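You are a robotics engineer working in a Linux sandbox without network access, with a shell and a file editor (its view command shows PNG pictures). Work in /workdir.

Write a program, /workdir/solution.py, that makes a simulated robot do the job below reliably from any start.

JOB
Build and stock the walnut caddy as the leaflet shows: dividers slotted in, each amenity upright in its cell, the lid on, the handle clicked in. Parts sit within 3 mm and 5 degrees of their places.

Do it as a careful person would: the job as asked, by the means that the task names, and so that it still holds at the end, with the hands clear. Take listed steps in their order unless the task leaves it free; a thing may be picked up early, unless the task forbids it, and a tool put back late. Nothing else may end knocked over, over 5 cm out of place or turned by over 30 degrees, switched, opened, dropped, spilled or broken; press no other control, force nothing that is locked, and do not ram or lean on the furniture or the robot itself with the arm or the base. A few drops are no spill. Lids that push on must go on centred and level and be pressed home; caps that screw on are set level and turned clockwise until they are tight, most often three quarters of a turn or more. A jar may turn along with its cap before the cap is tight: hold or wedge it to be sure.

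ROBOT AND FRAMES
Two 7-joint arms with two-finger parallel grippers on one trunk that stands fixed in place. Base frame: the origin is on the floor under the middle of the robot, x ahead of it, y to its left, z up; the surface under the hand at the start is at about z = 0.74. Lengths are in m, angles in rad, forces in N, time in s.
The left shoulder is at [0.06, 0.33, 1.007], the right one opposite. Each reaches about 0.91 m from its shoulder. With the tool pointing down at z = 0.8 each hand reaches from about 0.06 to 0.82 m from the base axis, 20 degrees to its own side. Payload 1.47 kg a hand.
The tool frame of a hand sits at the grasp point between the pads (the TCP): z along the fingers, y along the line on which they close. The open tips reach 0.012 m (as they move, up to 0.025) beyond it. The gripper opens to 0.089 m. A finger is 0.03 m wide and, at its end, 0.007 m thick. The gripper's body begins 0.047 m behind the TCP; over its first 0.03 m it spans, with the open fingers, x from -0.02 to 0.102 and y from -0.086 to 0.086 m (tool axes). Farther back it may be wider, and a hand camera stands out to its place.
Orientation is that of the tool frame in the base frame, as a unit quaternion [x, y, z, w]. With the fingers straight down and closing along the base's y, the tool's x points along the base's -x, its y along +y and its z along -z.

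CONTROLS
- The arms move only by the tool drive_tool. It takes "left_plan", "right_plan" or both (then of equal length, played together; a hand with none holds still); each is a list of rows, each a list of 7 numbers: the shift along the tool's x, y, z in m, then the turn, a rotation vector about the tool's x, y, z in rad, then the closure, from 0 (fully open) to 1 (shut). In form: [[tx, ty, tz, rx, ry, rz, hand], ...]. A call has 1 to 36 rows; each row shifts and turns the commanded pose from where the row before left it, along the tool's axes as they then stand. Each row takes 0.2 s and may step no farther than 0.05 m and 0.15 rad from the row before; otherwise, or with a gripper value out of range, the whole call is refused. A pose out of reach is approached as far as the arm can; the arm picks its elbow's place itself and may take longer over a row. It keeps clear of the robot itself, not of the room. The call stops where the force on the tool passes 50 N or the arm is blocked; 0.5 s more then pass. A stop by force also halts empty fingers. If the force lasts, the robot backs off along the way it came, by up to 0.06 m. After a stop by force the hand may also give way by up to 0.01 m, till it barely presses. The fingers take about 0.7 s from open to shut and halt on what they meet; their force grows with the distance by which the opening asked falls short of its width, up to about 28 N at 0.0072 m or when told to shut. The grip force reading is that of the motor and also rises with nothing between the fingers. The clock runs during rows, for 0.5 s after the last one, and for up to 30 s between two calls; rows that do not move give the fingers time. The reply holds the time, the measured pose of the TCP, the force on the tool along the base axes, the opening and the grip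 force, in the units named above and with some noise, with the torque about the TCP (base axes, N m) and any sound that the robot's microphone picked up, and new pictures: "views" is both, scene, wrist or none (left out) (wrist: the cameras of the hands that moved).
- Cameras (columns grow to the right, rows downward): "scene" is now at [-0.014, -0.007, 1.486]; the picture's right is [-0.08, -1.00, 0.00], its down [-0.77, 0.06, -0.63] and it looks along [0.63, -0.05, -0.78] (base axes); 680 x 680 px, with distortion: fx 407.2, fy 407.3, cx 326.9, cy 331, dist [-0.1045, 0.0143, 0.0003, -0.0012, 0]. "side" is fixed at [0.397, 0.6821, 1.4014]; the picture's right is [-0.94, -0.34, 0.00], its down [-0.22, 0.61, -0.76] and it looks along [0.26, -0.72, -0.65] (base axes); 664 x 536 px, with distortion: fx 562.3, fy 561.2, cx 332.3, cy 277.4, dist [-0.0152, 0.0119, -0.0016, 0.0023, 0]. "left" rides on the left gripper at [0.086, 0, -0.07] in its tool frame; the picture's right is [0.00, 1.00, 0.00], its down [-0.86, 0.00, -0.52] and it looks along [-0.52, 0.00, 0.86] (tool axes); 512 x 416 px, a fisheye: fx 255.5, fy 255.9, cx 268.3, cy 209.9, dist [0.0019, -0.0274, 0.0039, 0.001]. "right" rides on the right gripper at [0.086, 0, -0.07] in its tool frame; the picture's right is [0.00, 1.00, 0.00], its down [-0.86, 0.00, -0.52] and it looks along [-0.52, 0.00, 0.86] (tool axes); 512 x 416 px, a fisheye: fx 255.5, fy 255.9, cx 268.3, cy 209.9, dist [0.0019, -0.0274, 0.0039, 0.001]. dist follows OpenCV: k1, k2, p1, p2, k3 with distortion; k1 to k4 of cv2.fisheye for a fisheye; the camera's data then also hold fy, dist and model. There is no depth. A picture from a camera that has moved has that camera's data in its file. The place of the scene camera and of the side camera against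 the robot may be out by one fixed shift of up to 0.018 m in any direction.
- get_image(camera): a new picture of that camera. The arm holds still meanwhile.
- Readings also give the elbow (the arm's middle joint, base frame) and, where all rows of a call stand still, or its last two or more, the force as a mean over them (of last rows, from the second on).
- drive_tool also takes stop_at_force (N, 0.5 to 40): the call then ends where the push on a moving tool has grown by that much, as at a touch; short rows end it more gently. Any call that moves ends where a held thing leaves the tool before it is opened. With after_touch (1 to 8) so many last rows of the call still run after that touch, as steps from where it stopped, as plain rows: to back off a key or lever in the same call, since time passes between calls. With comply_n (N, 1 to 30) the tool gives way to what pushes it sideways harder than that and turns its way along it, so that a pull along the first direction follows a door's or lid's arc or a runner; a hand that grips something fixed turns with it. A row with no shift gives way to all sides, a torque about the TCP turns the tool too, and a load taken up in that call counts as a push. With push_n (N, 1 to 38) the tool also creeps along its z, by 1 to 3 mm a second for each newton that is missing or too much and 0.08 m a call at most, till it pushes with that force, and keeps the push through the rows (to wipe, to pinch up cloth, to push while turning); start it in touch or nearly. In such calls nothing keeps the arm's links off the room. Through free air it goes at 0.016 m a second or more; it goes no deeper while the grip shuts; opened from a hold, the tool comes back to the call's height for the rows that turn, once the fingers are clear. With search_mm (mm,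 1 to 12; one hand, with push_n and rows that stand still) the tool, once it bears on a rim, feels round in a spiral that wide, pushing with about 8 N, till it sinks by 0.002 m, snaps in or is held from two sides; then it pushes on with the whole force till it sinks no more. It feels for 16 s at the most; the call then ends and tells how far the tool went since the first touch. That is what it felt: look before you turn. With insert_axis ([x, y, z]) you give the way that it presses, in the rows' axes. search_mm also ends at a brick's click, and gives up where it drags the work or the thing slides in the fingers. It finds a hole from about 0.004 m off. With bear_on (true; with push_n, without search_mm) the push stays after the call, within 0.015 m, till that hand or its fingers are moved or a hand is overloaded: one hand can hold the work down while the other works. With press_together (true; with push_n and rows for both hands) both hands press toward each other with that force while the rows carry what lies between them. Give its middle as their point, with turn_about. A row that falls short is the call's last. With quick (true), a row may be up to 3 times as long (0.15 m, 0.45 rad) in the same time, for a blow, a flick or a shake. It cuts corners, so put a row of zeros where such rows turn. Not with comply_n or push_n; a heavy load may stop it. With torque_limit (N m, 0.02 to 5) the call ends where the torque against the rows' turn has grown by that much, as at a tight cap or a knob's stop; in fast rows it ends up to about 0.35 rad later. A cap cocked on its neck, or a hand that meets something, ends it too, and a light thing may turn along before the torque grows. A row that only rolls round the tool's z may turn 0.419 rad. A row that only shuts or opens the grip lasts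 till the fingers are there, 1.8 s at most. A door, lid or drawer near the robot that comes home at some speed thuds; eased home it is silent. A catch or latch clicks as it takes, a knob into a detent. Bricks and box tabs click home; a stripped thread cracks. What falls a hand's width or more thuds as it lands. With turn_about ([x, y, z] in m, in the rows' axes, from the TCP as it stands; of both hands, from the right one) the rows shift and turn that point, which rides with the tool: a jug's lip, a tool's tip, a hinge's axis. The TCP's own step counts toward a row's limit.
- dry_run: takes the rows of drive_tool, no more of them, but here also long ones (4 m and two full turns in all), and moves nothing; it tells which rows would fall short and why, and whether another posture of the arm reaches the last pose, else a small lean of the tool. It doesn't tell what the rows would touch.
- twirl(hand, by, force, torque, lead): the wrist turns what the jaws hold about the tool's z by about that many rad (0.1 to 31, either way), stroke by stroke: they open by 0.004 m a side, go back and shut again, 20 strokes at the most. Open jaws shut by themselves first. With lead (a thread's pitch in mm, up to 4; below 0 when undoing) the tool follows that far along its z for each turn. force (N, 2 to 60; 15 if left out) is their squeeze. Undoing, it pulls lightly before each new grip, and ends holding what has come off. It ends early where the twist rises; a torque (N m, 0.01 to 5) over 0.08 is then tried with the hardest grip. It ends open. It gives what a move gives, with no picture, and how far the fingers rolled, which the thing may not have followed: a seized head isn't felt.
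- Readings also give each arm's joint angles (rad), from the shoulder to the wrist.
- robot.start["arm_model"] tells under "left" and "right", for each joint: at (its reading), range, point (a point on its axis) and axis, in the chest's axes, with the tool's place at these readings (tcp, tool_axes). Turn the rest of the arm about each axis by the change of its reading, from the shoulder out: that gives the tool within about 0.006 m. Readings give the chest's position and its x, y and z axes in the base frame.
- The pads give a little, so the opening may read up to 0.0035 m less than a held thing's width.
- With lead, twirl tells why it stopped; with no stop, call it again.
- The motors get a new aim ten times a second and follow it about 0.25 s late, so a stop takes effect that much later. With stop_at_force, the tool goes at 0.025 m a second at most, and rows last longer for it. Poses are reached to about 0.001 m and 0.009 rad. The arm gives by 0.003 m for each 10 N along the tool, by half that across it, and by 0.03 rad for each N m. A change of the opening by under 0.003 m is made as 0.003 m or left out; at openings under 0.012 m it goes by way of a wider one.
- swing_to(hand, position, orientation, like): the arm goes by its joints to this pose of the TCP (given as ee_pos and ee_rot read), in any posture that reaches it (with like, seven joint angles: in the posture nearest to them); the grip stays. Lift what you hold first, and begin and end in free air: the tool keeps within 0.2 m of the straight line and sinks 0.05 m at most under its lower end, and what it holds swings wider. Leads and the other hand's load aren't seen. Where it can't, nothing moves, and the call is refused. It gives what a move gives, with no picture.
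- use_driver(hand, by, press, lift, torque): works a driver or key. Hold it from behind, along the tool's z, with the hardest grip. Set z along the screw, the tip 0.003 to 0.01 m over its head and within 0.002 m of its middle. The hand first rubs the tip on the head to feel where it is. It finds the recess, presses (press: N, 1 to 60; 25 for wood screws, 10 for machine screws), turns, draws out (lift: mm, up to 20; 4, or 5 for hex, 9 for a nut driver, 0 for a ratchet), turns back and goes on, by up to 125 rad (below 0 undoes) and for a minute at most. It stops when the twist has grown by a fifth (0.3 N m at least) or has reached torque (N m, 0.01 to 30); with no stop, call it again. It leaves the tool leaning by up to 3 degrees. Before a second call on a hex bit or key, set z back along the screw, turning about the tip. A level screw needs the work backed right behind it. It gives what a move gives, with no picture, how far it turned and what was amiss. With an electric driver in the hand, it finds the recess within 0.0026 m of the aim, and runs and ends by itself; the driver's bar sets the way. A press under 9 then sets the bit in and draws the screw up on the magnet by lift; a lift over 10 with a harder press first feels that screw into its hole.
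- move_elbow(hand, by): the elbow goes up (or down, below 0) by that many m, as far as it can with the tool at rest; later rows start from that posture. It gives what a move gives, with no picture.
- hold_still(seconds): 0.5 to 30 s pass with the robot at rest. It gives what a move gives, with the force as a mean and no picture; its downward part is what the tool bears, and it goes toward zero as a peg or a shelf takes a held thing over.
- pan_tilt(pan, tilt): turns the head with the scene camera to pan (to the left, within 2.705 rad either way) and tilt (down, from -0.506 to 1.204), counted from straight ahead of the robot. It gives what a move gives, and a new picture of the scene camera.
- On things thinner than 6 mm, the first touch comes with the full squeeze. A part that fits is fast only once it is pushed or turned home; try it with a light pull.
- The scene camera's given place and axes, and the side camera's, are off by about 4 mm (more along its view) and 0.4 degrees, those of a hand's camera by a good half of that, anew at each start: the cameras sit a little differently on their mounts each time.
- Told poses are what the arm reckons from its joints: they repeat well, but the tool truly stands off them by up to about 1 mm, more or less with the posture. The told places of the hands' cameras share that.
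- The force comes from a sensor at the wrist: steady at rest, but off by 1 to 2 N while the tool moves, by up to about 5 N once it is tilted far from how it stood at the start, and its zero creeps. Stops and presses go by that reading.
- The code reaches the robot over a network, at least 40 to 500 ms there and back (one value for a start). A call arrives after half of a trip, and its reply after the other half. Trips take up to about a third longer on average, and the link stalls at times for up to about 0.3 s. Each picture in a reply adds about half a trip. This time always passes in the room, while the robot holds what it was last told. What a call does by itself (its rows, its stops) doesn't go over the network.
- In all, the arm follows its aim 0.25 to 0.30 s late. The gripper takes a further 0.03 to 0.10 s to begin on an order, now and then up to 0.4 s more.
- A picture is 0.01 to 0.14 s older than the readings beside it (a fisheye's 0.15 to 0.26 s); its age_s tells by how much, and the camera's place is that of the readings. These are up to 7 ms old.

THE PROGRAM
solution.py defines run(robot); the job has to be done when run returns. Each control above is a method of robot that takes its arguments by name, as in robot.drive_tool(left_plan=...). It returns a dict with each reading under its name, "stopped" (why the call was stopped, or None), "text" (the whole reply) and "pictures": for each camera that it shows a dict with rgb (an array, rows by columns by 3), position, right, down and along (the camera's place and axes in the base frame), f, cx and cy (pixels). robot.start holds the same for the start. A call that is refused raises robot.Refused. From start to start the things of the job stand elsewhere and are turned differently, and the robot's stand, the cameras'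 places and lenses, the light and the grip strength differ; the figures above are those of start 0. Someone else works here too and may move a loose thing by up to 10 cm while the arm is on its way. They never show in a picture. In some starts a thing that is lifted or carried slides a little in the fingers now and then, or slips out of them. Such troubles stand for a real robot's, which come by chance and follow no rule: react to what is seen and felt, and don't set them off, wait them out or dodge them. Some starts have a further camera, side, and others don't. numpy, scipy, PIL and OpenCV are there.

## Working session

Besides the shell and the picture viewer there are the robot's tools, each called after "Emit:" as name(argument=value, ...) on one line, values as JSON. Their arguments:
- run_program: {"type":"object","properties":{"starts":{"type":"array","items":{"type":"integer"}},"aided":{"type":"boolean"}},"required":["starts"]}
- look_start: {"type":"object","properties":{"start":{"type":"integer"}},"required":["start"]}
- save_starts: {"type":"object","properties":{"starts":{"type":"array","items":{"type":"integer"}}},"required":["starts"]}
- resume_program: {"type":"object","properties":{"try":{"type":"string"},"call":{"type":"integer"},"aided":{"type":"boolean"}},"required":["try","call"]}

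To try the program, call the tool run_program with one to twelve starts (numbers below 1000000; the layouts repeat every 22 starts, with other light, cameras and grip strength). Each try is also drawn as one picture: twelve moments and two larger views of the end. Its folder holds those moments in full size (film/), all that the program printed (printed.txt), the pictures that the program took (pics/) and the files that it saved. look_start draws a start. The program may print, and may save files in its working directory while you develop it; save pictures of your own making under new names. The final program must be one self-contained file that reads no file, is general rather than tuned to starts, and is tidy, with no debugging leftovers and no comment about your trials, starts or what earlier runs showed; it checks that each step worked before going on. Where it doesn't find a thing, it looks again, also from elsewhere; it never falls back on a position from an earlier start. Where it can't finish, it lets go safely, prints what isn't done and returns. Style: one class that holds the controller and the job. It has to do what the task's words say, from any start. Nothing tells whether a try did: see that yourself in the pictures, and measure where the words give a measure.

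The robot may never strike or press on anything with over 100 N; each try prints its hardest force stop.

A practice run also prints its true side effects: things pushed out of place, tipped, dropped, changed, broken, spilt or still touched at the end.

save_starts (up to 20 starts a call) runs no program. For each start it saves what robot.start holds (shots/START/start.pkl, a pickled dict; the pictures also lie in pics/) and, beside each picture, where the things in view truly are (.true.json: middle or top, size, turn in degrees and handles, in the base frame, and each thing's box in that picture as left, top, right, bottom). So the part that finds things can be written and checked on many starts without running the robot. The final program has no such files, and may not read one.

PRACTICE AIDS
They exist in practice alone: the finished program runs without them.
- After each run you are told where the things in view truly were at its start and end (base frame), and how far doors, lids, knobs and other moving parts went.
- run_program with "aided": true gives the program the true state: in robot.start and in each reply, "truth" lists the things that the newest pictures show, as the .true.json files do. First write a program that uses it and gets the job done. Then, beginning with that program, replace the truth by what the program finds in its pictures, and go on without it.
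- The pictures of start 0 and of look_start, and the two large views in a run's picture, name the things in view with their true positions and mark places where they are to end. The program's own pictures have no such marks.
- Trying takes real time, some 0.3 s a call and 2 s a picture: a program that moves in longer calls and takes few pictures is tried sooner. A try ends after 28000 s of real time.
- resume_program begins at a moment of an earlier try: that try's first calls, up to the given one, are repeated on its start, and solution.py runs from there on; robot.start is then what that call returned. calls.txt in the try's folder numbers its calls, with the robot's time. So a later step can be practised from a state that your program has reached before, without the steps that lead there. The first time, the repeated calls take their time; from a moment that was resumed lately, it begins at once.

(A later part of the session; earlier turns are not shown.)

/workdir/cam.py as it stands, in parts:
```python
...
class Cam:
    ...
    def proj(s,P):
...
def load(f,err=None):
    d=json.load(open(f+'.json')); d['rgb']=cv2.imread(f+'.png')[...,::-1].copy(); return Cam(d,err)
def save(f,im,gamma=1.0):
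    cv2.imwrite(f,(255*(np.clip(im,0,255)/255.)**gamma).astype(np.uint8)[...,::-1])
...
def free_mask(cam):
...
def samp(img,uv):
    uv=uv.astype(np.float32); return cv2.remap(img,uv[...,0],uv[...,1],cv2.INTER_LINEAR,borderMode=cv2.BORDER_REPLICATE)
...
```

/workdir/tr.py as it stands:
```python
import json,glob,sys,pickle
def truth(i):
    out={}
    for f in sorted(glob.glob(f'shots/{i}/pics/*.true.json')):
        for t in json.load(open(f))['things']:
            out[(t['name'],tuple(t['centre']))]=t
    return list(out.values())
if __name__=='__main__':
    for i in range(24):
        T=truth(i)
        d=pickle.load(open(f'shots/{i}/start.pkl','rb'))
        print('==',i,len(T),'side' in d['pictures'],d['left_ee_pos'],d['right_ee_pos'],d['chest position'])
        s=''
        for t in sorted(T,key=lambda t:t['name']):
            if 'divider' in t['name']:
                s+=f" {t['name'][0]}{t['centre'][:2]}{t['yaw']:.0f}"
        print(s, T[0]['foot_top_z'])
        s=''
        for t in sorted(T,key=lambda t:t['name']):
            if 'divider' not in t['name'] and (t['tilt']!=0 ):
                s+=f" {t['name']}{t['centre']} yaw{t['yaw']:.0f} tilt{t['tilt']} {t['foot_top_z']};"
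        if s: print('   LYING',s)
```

View /workdir/v/all_a.png

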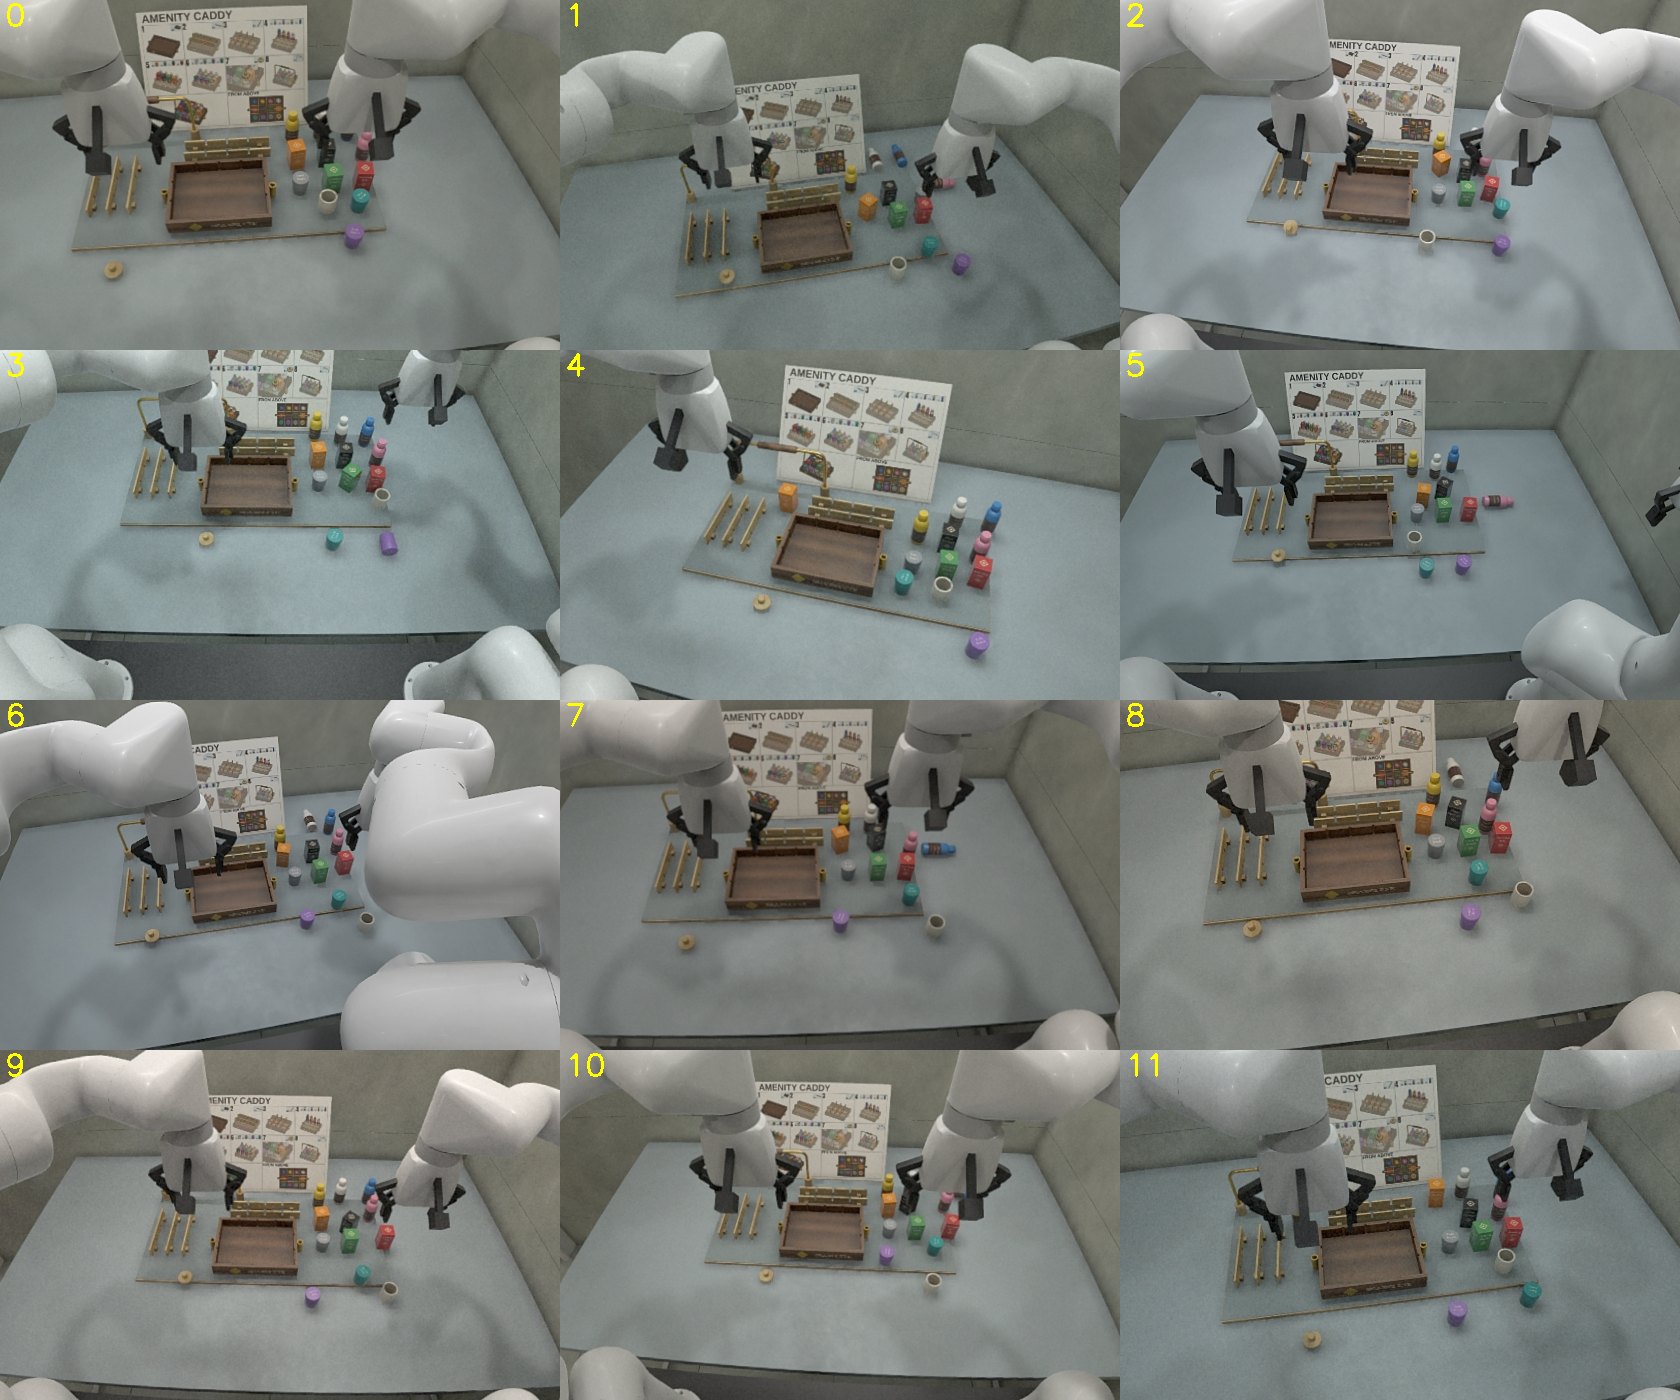

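View /workdir/v/all_b.png

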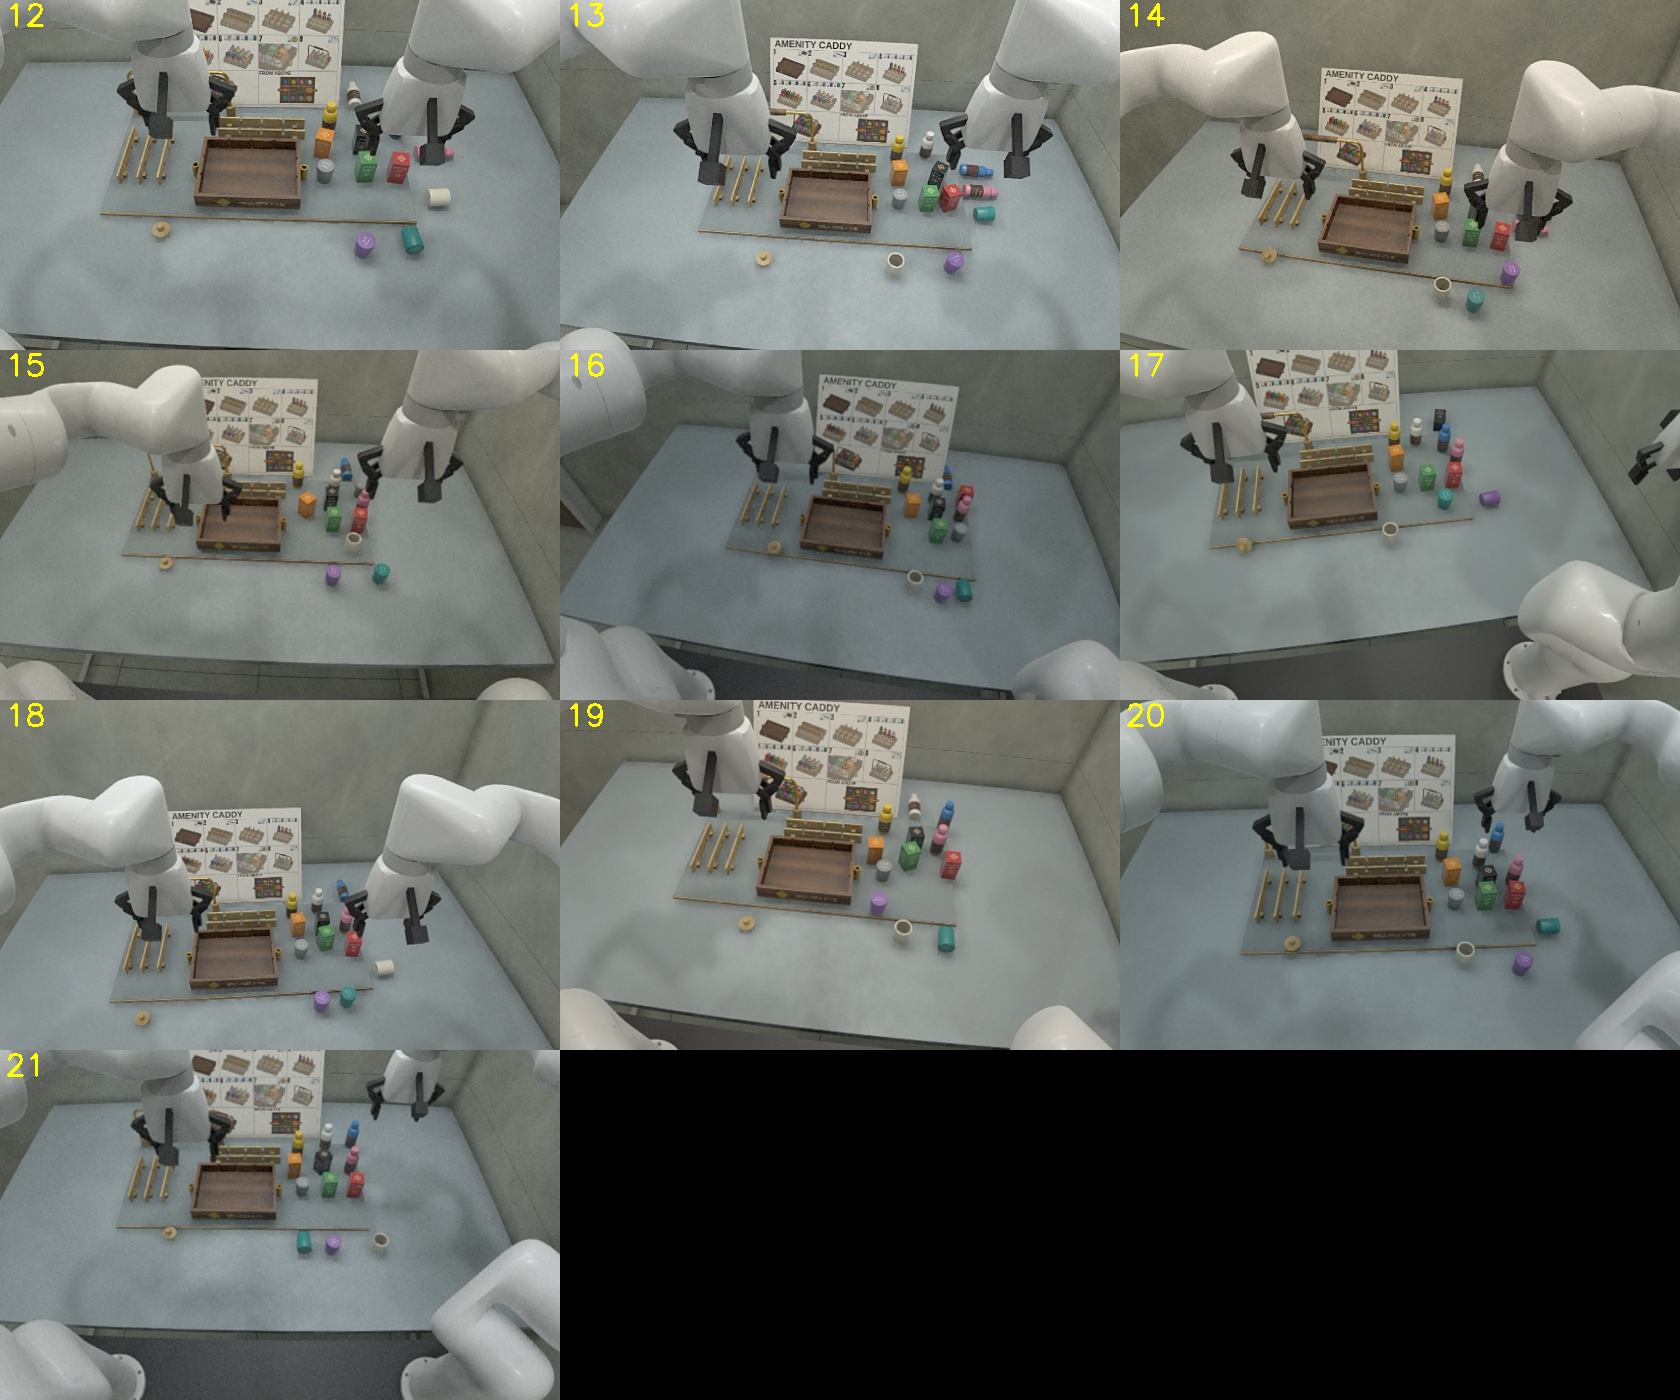

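```bash
cd /workdir; python tr.py | grep -v "^ l" 
```

```text
== 0 16 True [0.4293, 0.1717, 1.0464] [0.4278, -0.1775, 1.0453] [0.0, 0.0002, 1.0069]
== 1 16 True [0.5315, 0.087, 1.0242] [0.4429, -0.3373, 1.01] [0.0001, 0.0, 1.007]
   LYING  bath foam[0.687, -0.48, 0.756] yaw-4 tilt91 [0.733, 0.779]; hand cream[0.834, -0.314, 0.756] yaw-87 tilt91 [0.733, 0.779]; mouth rinse[0.838, -0.398, 0.757] yaw-91 tilt90 [0.733, 0.78];
== 2 16 True [0.363, 0.1483, 1.0955] [0.4334, -0.1628, 1.0367] [-0.0002, 0.0001, 1.007]
   LYING  mouth rinse[0.844, -0.311, 0.756] yaw93 tilt91 [0.733, 0.779];
== 3 16 True [0.4455, 0.1274, 0.9995] [0.5613, -0.2921, 0.9994] [-0.0, 0.0, 1.0068]
   LYING  body butter pot[0.394, -0.283, 0.759] yaw-91 tilt88 [0.731, 0.786];
== 4 16 True [0.4535, 0.3396, 1.0675] [0.3089, -0.4858, 1.0818] [-0.0, -0.0001, 1.0069]
== 5 16 True [0.3525, 0.1703, 1.0966] [0.3438, -0.6123, 1.0164] [0.0001, 0.0001, 1.0069]
   LYING  bath foam[0.623, -0.38, 0.756] yaw-1 tilt91 [0.733, 0.779];
== 6 16 True [0.3903, 0.0276, 1.0527] [0.4167, -0.3342, 1.0463] [0.0, -0.0001, 1.007]
   LYING  hand cream[0.83, -0.345, 0.756] yaw-88 tilt91 [0.733, 0.779];
== 7 16 True [0.436, 0.1553, 1.0216] [0.4338, -0.1611, 1.0696] [-0.0, 0.0, 1.007]
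   LYING  mouth rinse[0.654, -0.334, 0.756] yaw-4 tilt91 [0.733, 0.779];
== 8 16 True [0.45, 0.1086, 1.0281] [0.4323, -0.2735, 1.0834] [0.0, -0.0001, 1.0071]
   LYING  hand cream[0.833, -0.28, 0.757] yaw-89 tilt90 [0.733, 0.78];
== 9 16 True [0.4404, 0.1429, 1.0577] [0.449, -0.261, 1.0234] [-0.0, 0.0001, 1.0069]
== 10 16 True [0.359, 0.1559, 1.0974] [0.3583, -0.1581, 1.1029] [-0.0, -0.0001, 1.0071]
   LYING  mouth rinse[0.748, -0.377, 0.756] yaw178 tilt91 [0.733, 0.779];
== 11 16 True [0.3901, 0.0415, 1.077] [0.4582, -0.3099, 1.0318] [-0.0, -0.0, 1.0071]
== 12 16 True [0.4402, 0.1433, 1.0324] [0.4171, -0.2004, 1.0211] [-0.0001, -0.0001, 1.007]
   LYING  bath foam[0.646, -0.379, 0.756] yaw-174 tilt91 [0.733, 0.779]; face scrub pot[0.403, -0.282, 0.759] yaw97 tilt88 [0.731, 0.786]; hand cream[0.843, -0.203, 0.756] yaw89 tilt91 [0.733, 0.779];
== 13 16 True [0.3534, 0.1691, 1.1065] [0.4132, -0.2083, 1.0869] [0.0001, 0.0001, 1.007]
   LYING  bath foam[0.629, -0.357, 0.756] yaw-4 tilt91 [0.733, 0.779]; face scrub pot[0.552, -0.35, 0.758] yaw-176 tilt88 [0.735, 0.781]; mouth rinse[0.704, -0.36, 0.756] yaw1 tilt91 [0.733, 0.779];
== 14 16 True [0.4567, 0.2771, 1.0329] [0.4444, -0.1294, 1.0262] [-0.0001, -0.0002, 1.007]
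   LYING  bath foam[0.686, -0.263, 0.756] yaw-177 tilt91 [0.733, 0.779]; hand cream[0.872, -0.125, 0.757] yaw92 tilt90 [0.737, 0.777]; mouth rinse[0.744, -0.277, 0.756] yaw-3 tilt91 [0.733, 0.779];
== 15 16 True [0.4352, 0.1572, 0.998] [0.4155, -0.2038, 1.0902] [0.0, -0.0, 1.0069]
   LYING  mouth rinse[0.879, -0.219, 0.756] yaw90 tilt91 [0.733, 0.779];
== 16 16 True [0.4337, 0.162, 1.0671] [0.344, -0.6126, 1.0841] [0.0001, -0.0001, 1.0072]
   LYING  face scrub pot[0.41, -0.266, 0.758] yaw100 tilt88 [0.735, 0.781]; mouth rinse[0.825, -0.249, 0.757] yaw90 tilt90 [0.74, 0.774];
== 17 16 True [0.4282, 0.1748, 1.0408] [0.3489, -0.6081, 1.0004] [-0.0001, 0.0001, 1.0071]
   LYING  body butter pot[0.501, -0.36, 0.758] yaw-178 tilt88 [0.731, 0.785]; shoe sponge carton[0.823, -0.295, 0.758] yaw-19 tilt90 [0.74, 0.776];
== 18 16 True [0.4361, 0.1568, 1.0439] [0.396, -0.2394, 1.0544] [0.0001, -0.0001, 1.0071]
   LYING  mouth rinse[0.824, -0.306, 0.756] yaw91 tilt91 [0.733, 0.779];
== 19 16 True [0.4205, 0.1932, 1.0817] [0.2824, -0.5208, 1.0193] [-0.0, 0.0001, 1.007]
   LYING  face scrub pot[0.404, -0.224, 0.758] yaw-95 tilt88 [0.731, 0.785]; hand cream[0.844, -0.166, 0.757] yaw90 tilt90 [0.733, 0.78];
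== 20 16 True [0.4486, 0.1132, 1.0495] [0.5795, -0.2621, 1.0] [-0.0, -0.0, 1.007]
   LYING  face scrub pot[0.493, -0.392, 0.758] yaw177 tilt88 [0.731, 0.785];
== 21 16 True [0.4314, 0.1653, 1.0381] [0.6049, -0.2747, 1.0017] [0.0001, 0.0, 1.0069]
   LYING  face scrub pot[0.403, -0.076, 0.759] yaw89 tilt88 [0.732, 0.786];
== 22 16 True [0.4228, 0.1889, 1.0437] [0.4343, -0.1601, 1.0599] [-0.0002, 0.0, 1.0071]
== 23 16 True [0.4575, 0.0718, 1.0265] [0.4606, -0.3039, 1.043] [-0.0, 0.0001, 1.007]
   LYING  bath foam[0.687, -0.48, 0.756] yaw-4 tilt91 [0.733, 0.779]; hand cream[0.834, -0.314, 0.756] yaw-87 tilt91 [0.733, 0.779]; mouth rinse[0.838, -0.398, 0.757] yaw-91 tilt90 [0.733, 0.78];
```

```bash
cd /workdir; python -c "
import cv2,numpy as np
def M(fs,out,c=3):
    ims=[]
    for f in fs:
        im=cv2.imread('runs/007_start0/pics/'+f+'.png'); im=(255*(im/255.)**0.7).astype(np.uint8); im=cv2.rotate(im,cv2.ROTATE_180)
        cv2.putText(im,f,(5,25),0,0.7,(0,255,255),2); ims.append(im)
    cv2.imwrite(out,np.vstack([np.hstack(ims[i:i+c]) for i in range(0,len(ims),c)]))
M(['005_right','006_right','007_right','010_right','013_right','016_right','021_right','022_right','023_right'],'v/a.png')
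M(['026_left','029_left','032_left','033_left','035_left','036_left','037_left','040_left','043_left'],'v/b.png')
"
```

```text
(no output)
```

View /workdir/v/a.png

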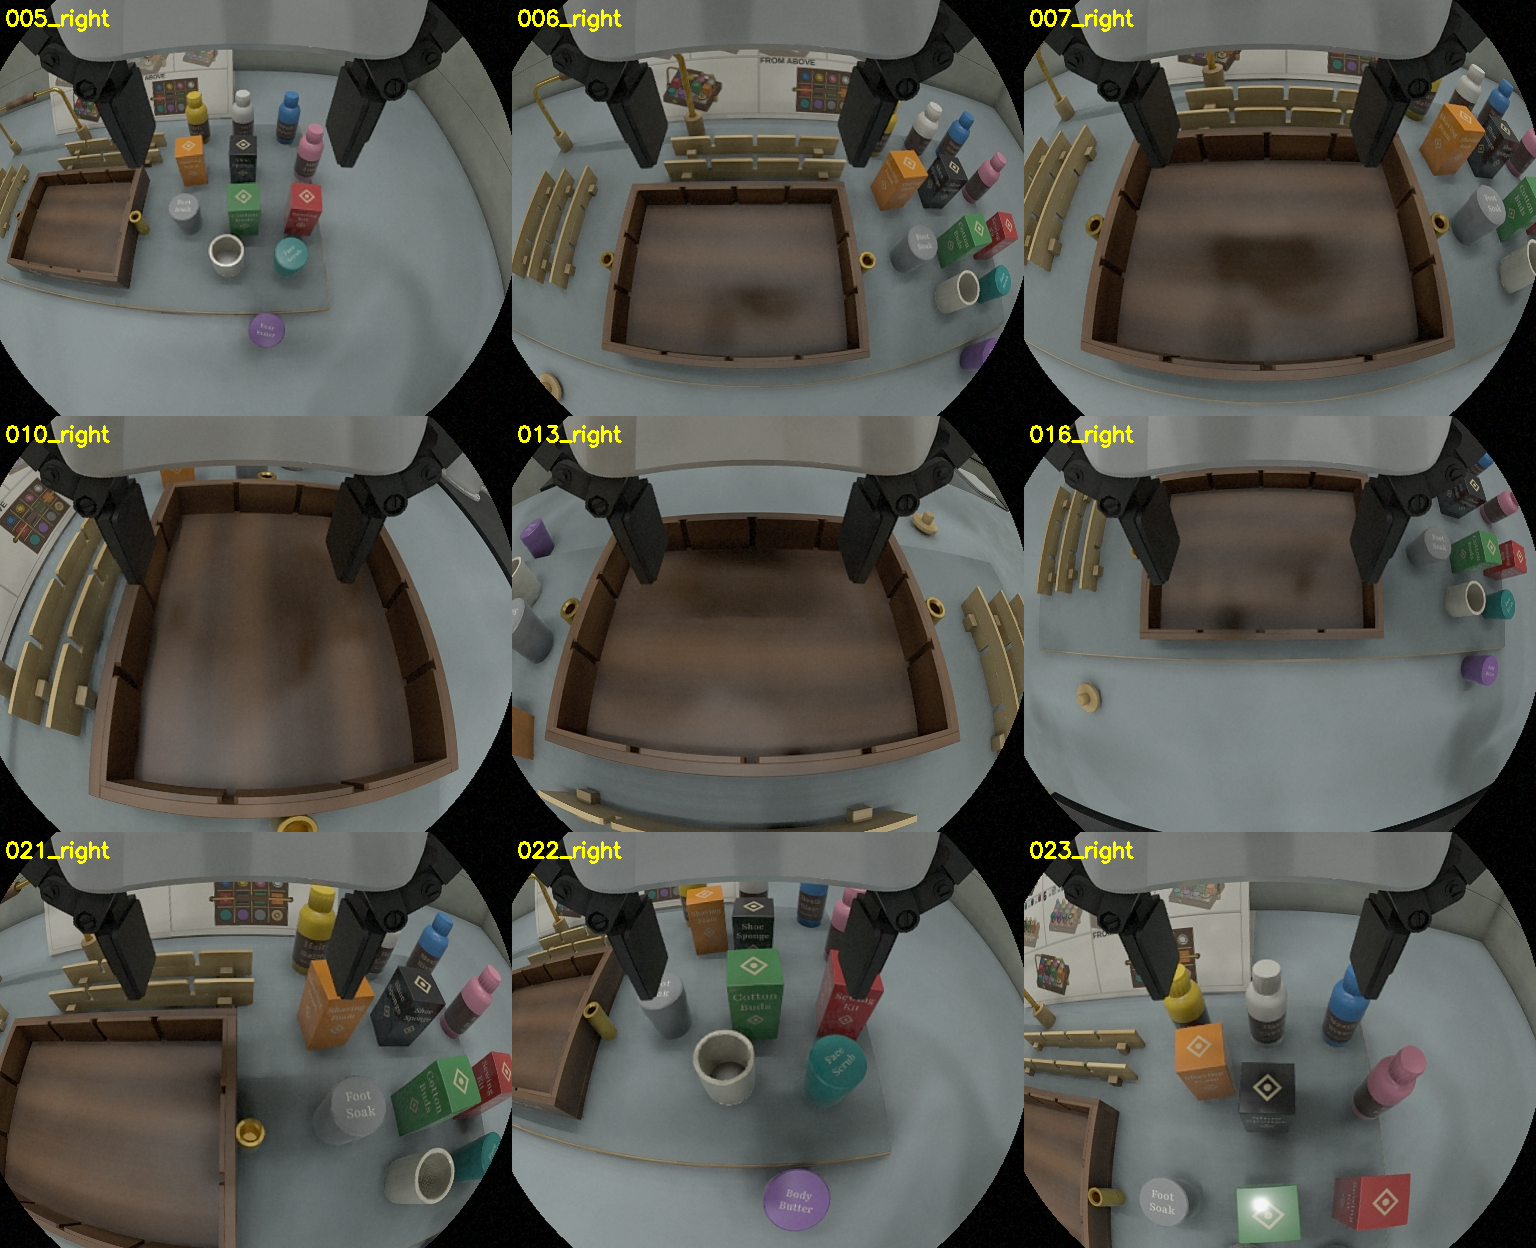

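View /workdir/v/b.png

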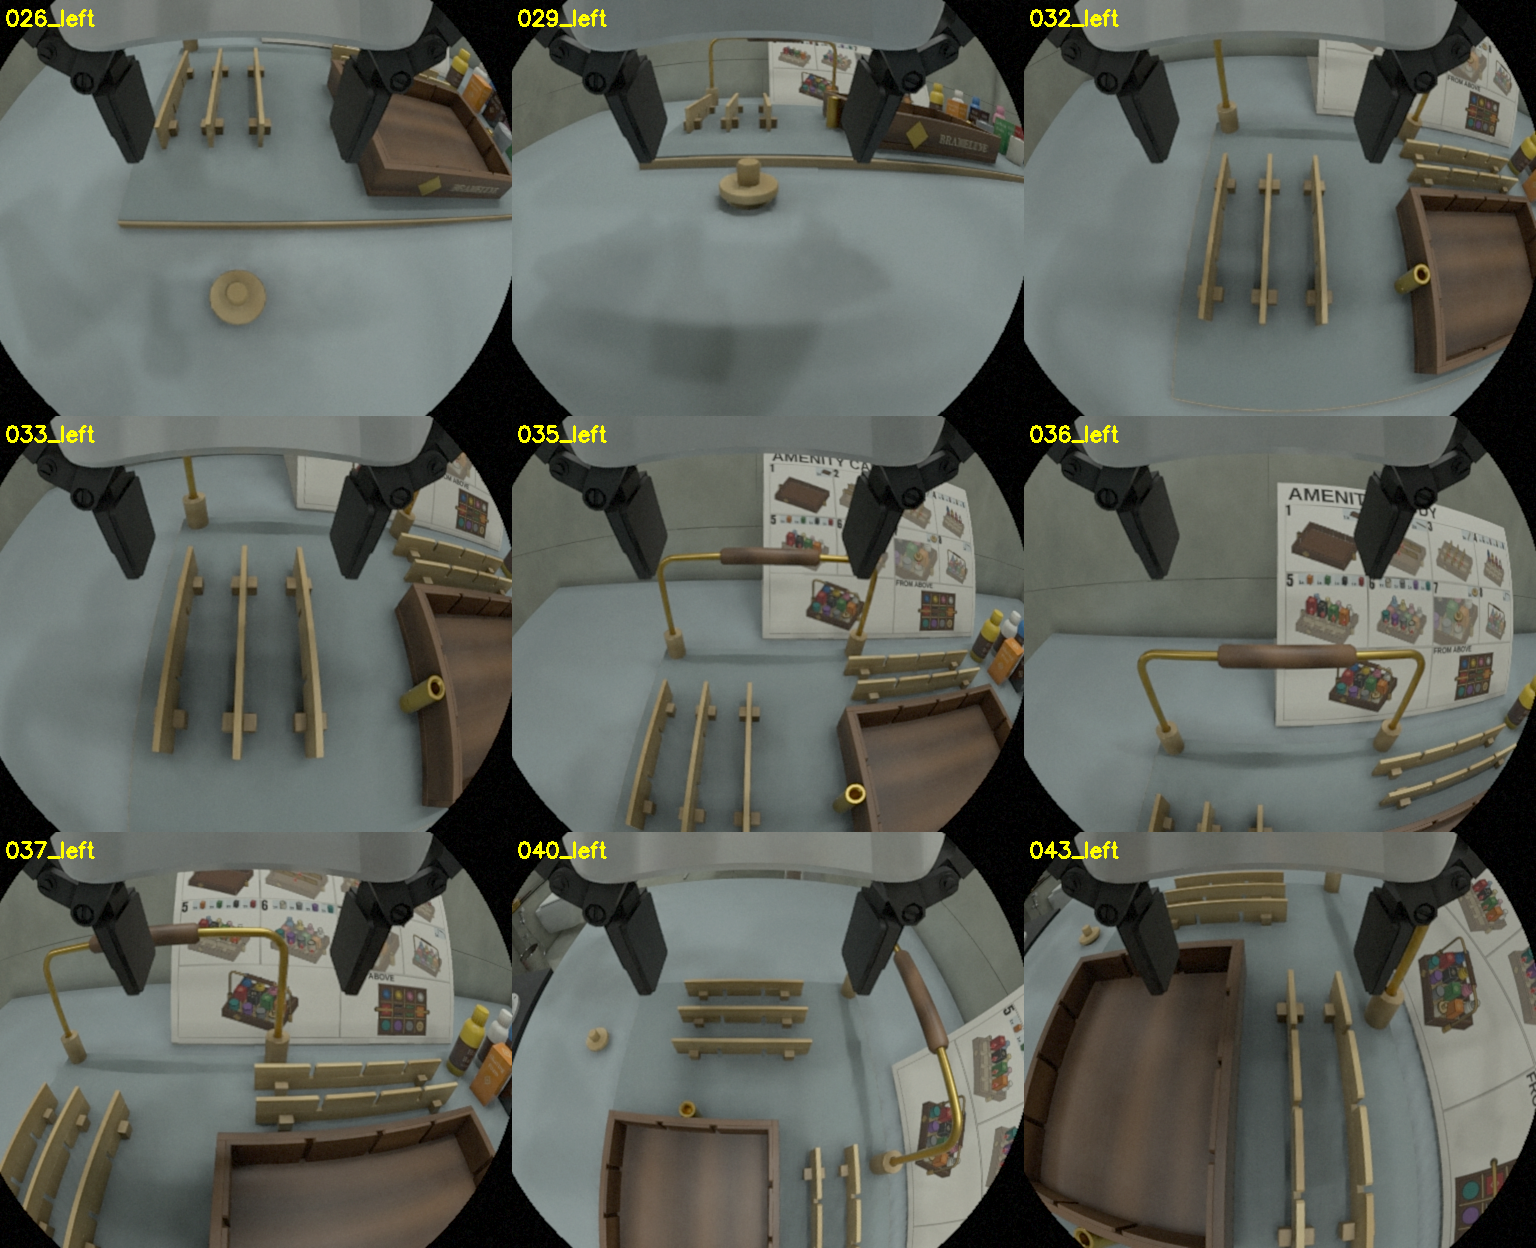

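```bash
cd /workdir; cat > col.py <<'E'
import numpy as np,cv2,json,glob,pickle
from cam import *
from tr import truth
names={'mouth rinse':'blue','hair balm':'yellow','bath foam':'pink','hand cream':'white','sewing kit carton':'red','shoe sponge carton':'black','cotton buds carton':'green','shaving foam carton':'orange','face scrub pot':'teal','body butter pot':'purple','foot soak pot':'grey'}
for i in range(0,24,2):
    T=truth(i); ld=min([t for t in T if t['name']=='long divider'],key=lambda t:t['centre'][0])['centre']; tray=np.array([ld[0]-0.122,ld[1]+0.02,0.762])
    for cam in ('scene','right','left'):
        c=load(f'shots/{i}/pics/000_{cam}')
        im=cv2.GaussianBlur(c.rgb.astype(np.float32),(0,0),0.8)
        g=np.mgrid[0.25:0.42:20j,-0.4:0.4:40j].reshape(2,-1).T; P=np.c_[g,np.full(len(g),0.74)]
        uv=c.proj(P); h,w=im.shape[:2]; ok=(uv>5).all(1)&(uv[:,0]<w-5)&(uv[:,1]<h-5)
        if ok.sum()<5: print(i,cam,'none'); continue
        tab=np.median(samp(im,uv[ok][None])[0],0)
        s=f'{i:2d} {cam[:2]} {np.round(tab).astype(int)} '
        def f(P):
            uv=c.proj(P); col=np.median(samp(im,uv[None])[0],0)/tab; l=np.log(col+0.02)
            return '%4d%4d%4d|'%(100*(l[0]-l[1]),100*(l[2]-l[1]),100*l.mean())
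        if cam!='left':
          for n in ('foot soak pot','body butter pot','hand cream','shoe sponge carton','shaving foam carton'):
            t=[t for t in T if t['name']==n][0]
            r=0.006 if t['size'][2]>0.08 else 0.014
            a=np.arange(12)*np.pi/6
            s+=names[n][:2]+f(np.c_[t['centre'][0]+r*np.cos(a),t['centre'][1]+r*np.sin(a),np.full(12,t['foot_top_z'][1])])
        g=np.mgrid[-0.04:0.05:5j,-0.08:0.08:8j].reshape(2,-1).T
        s+='tray'+f(tray+np.c_[g,0*g[:,0]])
        print(s)
E
python col.py
```

```text
 0 sc [102 110 106] gr   3  -2 -45|pu   3   6 -27|wh   7  -6-142|bl   9 -14-176|or  13 -79 -51|tray  28 -18 -66|
 0 ri [103 113 112] gr   5   0   2|pu  29  35   3|wh   5  -3  11|bl   5  -4-114|or  63-108 -30|tray  32 -23 -68|
 0 le [101 115 112] tray  28 -16 -55|
 2 sc [118 129 133] gr   0   0 -14|pu   8  16 -10|wh   0   0  -2|bl   4  -9-111|or   0 -59 -33|tray  27 -16 -61|
 2 ri [131 143 148] gr   5   0   5|pu  36  49 -17|wh   8  -5  42|bl   5  -1-106|or  59-106 -24|tray  31 -21 -64|
 2 le [175 194 200] tray  26 -13 -50|
 4 sc [117 132 132] gr   2   0 -16|pu  27  31 -10|wh   3  -1   8|bl  12 -11 -85|or  61 -92 -39|tray  29 -16 -61|
 4 ri [130 149 152] gr   2  -1 -18|pu  26  33  -3|wh   4  -7-120|bl   2  -9 -32|or  27 -44 -10|tray  33 -28 -77|
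 4 le [125 145 148] tray  27 -17 -57|
 6 sc [ 93 101 105] gr  -1  -1 -10|pu   6   7  -9|wh   0   0   8|bl   0  -1  -8|or  11 -15  -2|tray  28 -17 -49|
 6 ri [ 96 104 104] gr   5   0   2|pu  21  26  20|wh   8  -5  28|bl  11 -10-100|or  60-107 -25|tray  34 -24 -68|
 6 le [111 117 118] tray  28 -17 -48|
 8 sc [103 107 102] gr   5   0   0|pu  27  37   0|wh  10  -5  15|bl  12 -13 -83|or  56 -76 -14|tray  29 -18 -59|
 8 ri [132 138 134] gr   4  -1   7|pu  29  36   9|wh   8  -6  30|bl  10  -8-101|or  60 -96 -20|tray  31 -23 -64|
 8 le [128 139 135] tray  27 -16 -51|
10 sc [111 118 115] gr   2  -1 -50|pu  26  39 -46|wh   9  -3-155|bl   8 -10-189|or  56 -73 -52|tray  28 -17 -53|
10 ri [137 150 146] gr   4   0   2|pu  29  37   7|wh   6  -3  32|bl   4  -6 -99|or  57 -95 -26|tray  29 -21 -61|
10 le [150 159 155] tray  25 -17 -48|
12 sc [111 121 120] gr   8  -2  -2|pu  12  21  -7|wh   4  -4  11|bl   8  -4-185|or  52 -71 -25|tray  28 -18 -55|
12 ri [108 116 115] gr   5  -1   8|pu  30  38   3|wh   9  -6  21|bl   8  -6-111|or  63-110 -24|tray  31 -24 -65|
12 le [ 84 107 113] tray  27 -15 -47|
14 sc [112 116 107] gr   0  -1 -19|pu  13  14   1|wh   0   0   0|bl   8  -7-140|or  24 -48 -47|tray  29 -18 -62|
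14 ri [132 124 109] gr   6  -1   1|pu  38  50  -3|wh   7  -4  31|bl  12  -7-110|or  59 -95 -18|tray  34 -27 -67|
14 le [132 139 129] tray  28 -19 -53|
16 sc [74 84 86] gr   6   0 -29|pu  19  27  -7|wh  11  -8  14|bl   6  -7 -54|or  42 -45 -13|tray  31 -17 -75|
16 ri [125 140 140] gr   4  -1  -8|pu  35  47 -12|wh  11  -7  14|bl  11 -11 -97|or  53 -79 -30|tray  36 -30 -82|
16 le [105 117 118] tray  28 -17 -58|
18 sc [106 117 118] gr   5   0  -7|pu  31  40  -5|wh   4  -3  18|bl   5  -2 -85|or  54 -74 -27|tray  27 -17 -58|
18 ri [123 134 134] gr   5   0   2|pu  19  20  26|wh   8  -4  39|bl   6  -5-112|or  61-103 -28|tray  31 -25 -71|
18 le [115 127 128] tray  27 -15 -56|
20 sc [83 96 98] gr   3   0  -8|pu  32  46 -30|wh   8  -5  21|bl   2  -8-115|or  61 -72 -31|tray  27 -19 -61|
20 ri [ 97 118 127] gr   7  -1  40|pu  20  30 -39|wh   9  -6  47|bl   5  -2 -81|or  63 -94 -19|tray  30 -25 -70|
20 le [104 120 125] tray  27 -16 -49|
22 sc [102 109 109] gr   1   0  -9|pu  20  30 -23|wh   7  -3 -13|bl   5  -6 -66|or  47 -61 -23|tray  27 -18 -54|
22 ri [115 127 126] gr   5   0   9|pu  32  41  -3|wh   7  -4  37|bl   5  -5-102|or  60 -95 -19|tray  29 -21 -59|
22 le [115 125 123] tray  28 -18 -58|
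```

```bash
cd /workdir; cat > t.py <<'E'
import numpy as np,cv2
from cam import *
out=[]
for f in ['runs/007_start0/pics/005_right','runs/007_start0/pics/021_right','shots/14/pics/000_right','shots/20/pics/000_right']:
    c=load(f); im=cv2.GaussianBlur(c.rgb.astype(np.float32),(0,0),1.2)
    l=np.log(im+4); u=l[...,0]-l[...,1]; v=l[...,2]-l[...,1]; b=l.mean(2)
    m=(free_mask(c)>0)&(b>np.log(70))
    u-=np.median(u[m]);v-=np.median(v[m])
    ch=np.dstack([128+u*900,128+0*u,128+v*900])
    ch=np.clip(ch,0,255)
    out.append(np.hstack([cv2.rotate(x,cv2.ROTATE_180) for x in (c.rgb.astype(np.float32)*1.4,ch.astype(np.float32))]))
save('v/a.png',np.vstack([np.hstack(out[:2]),np.hstack(out[2:])]))
E
python t.py
```

```text
(no output)
```

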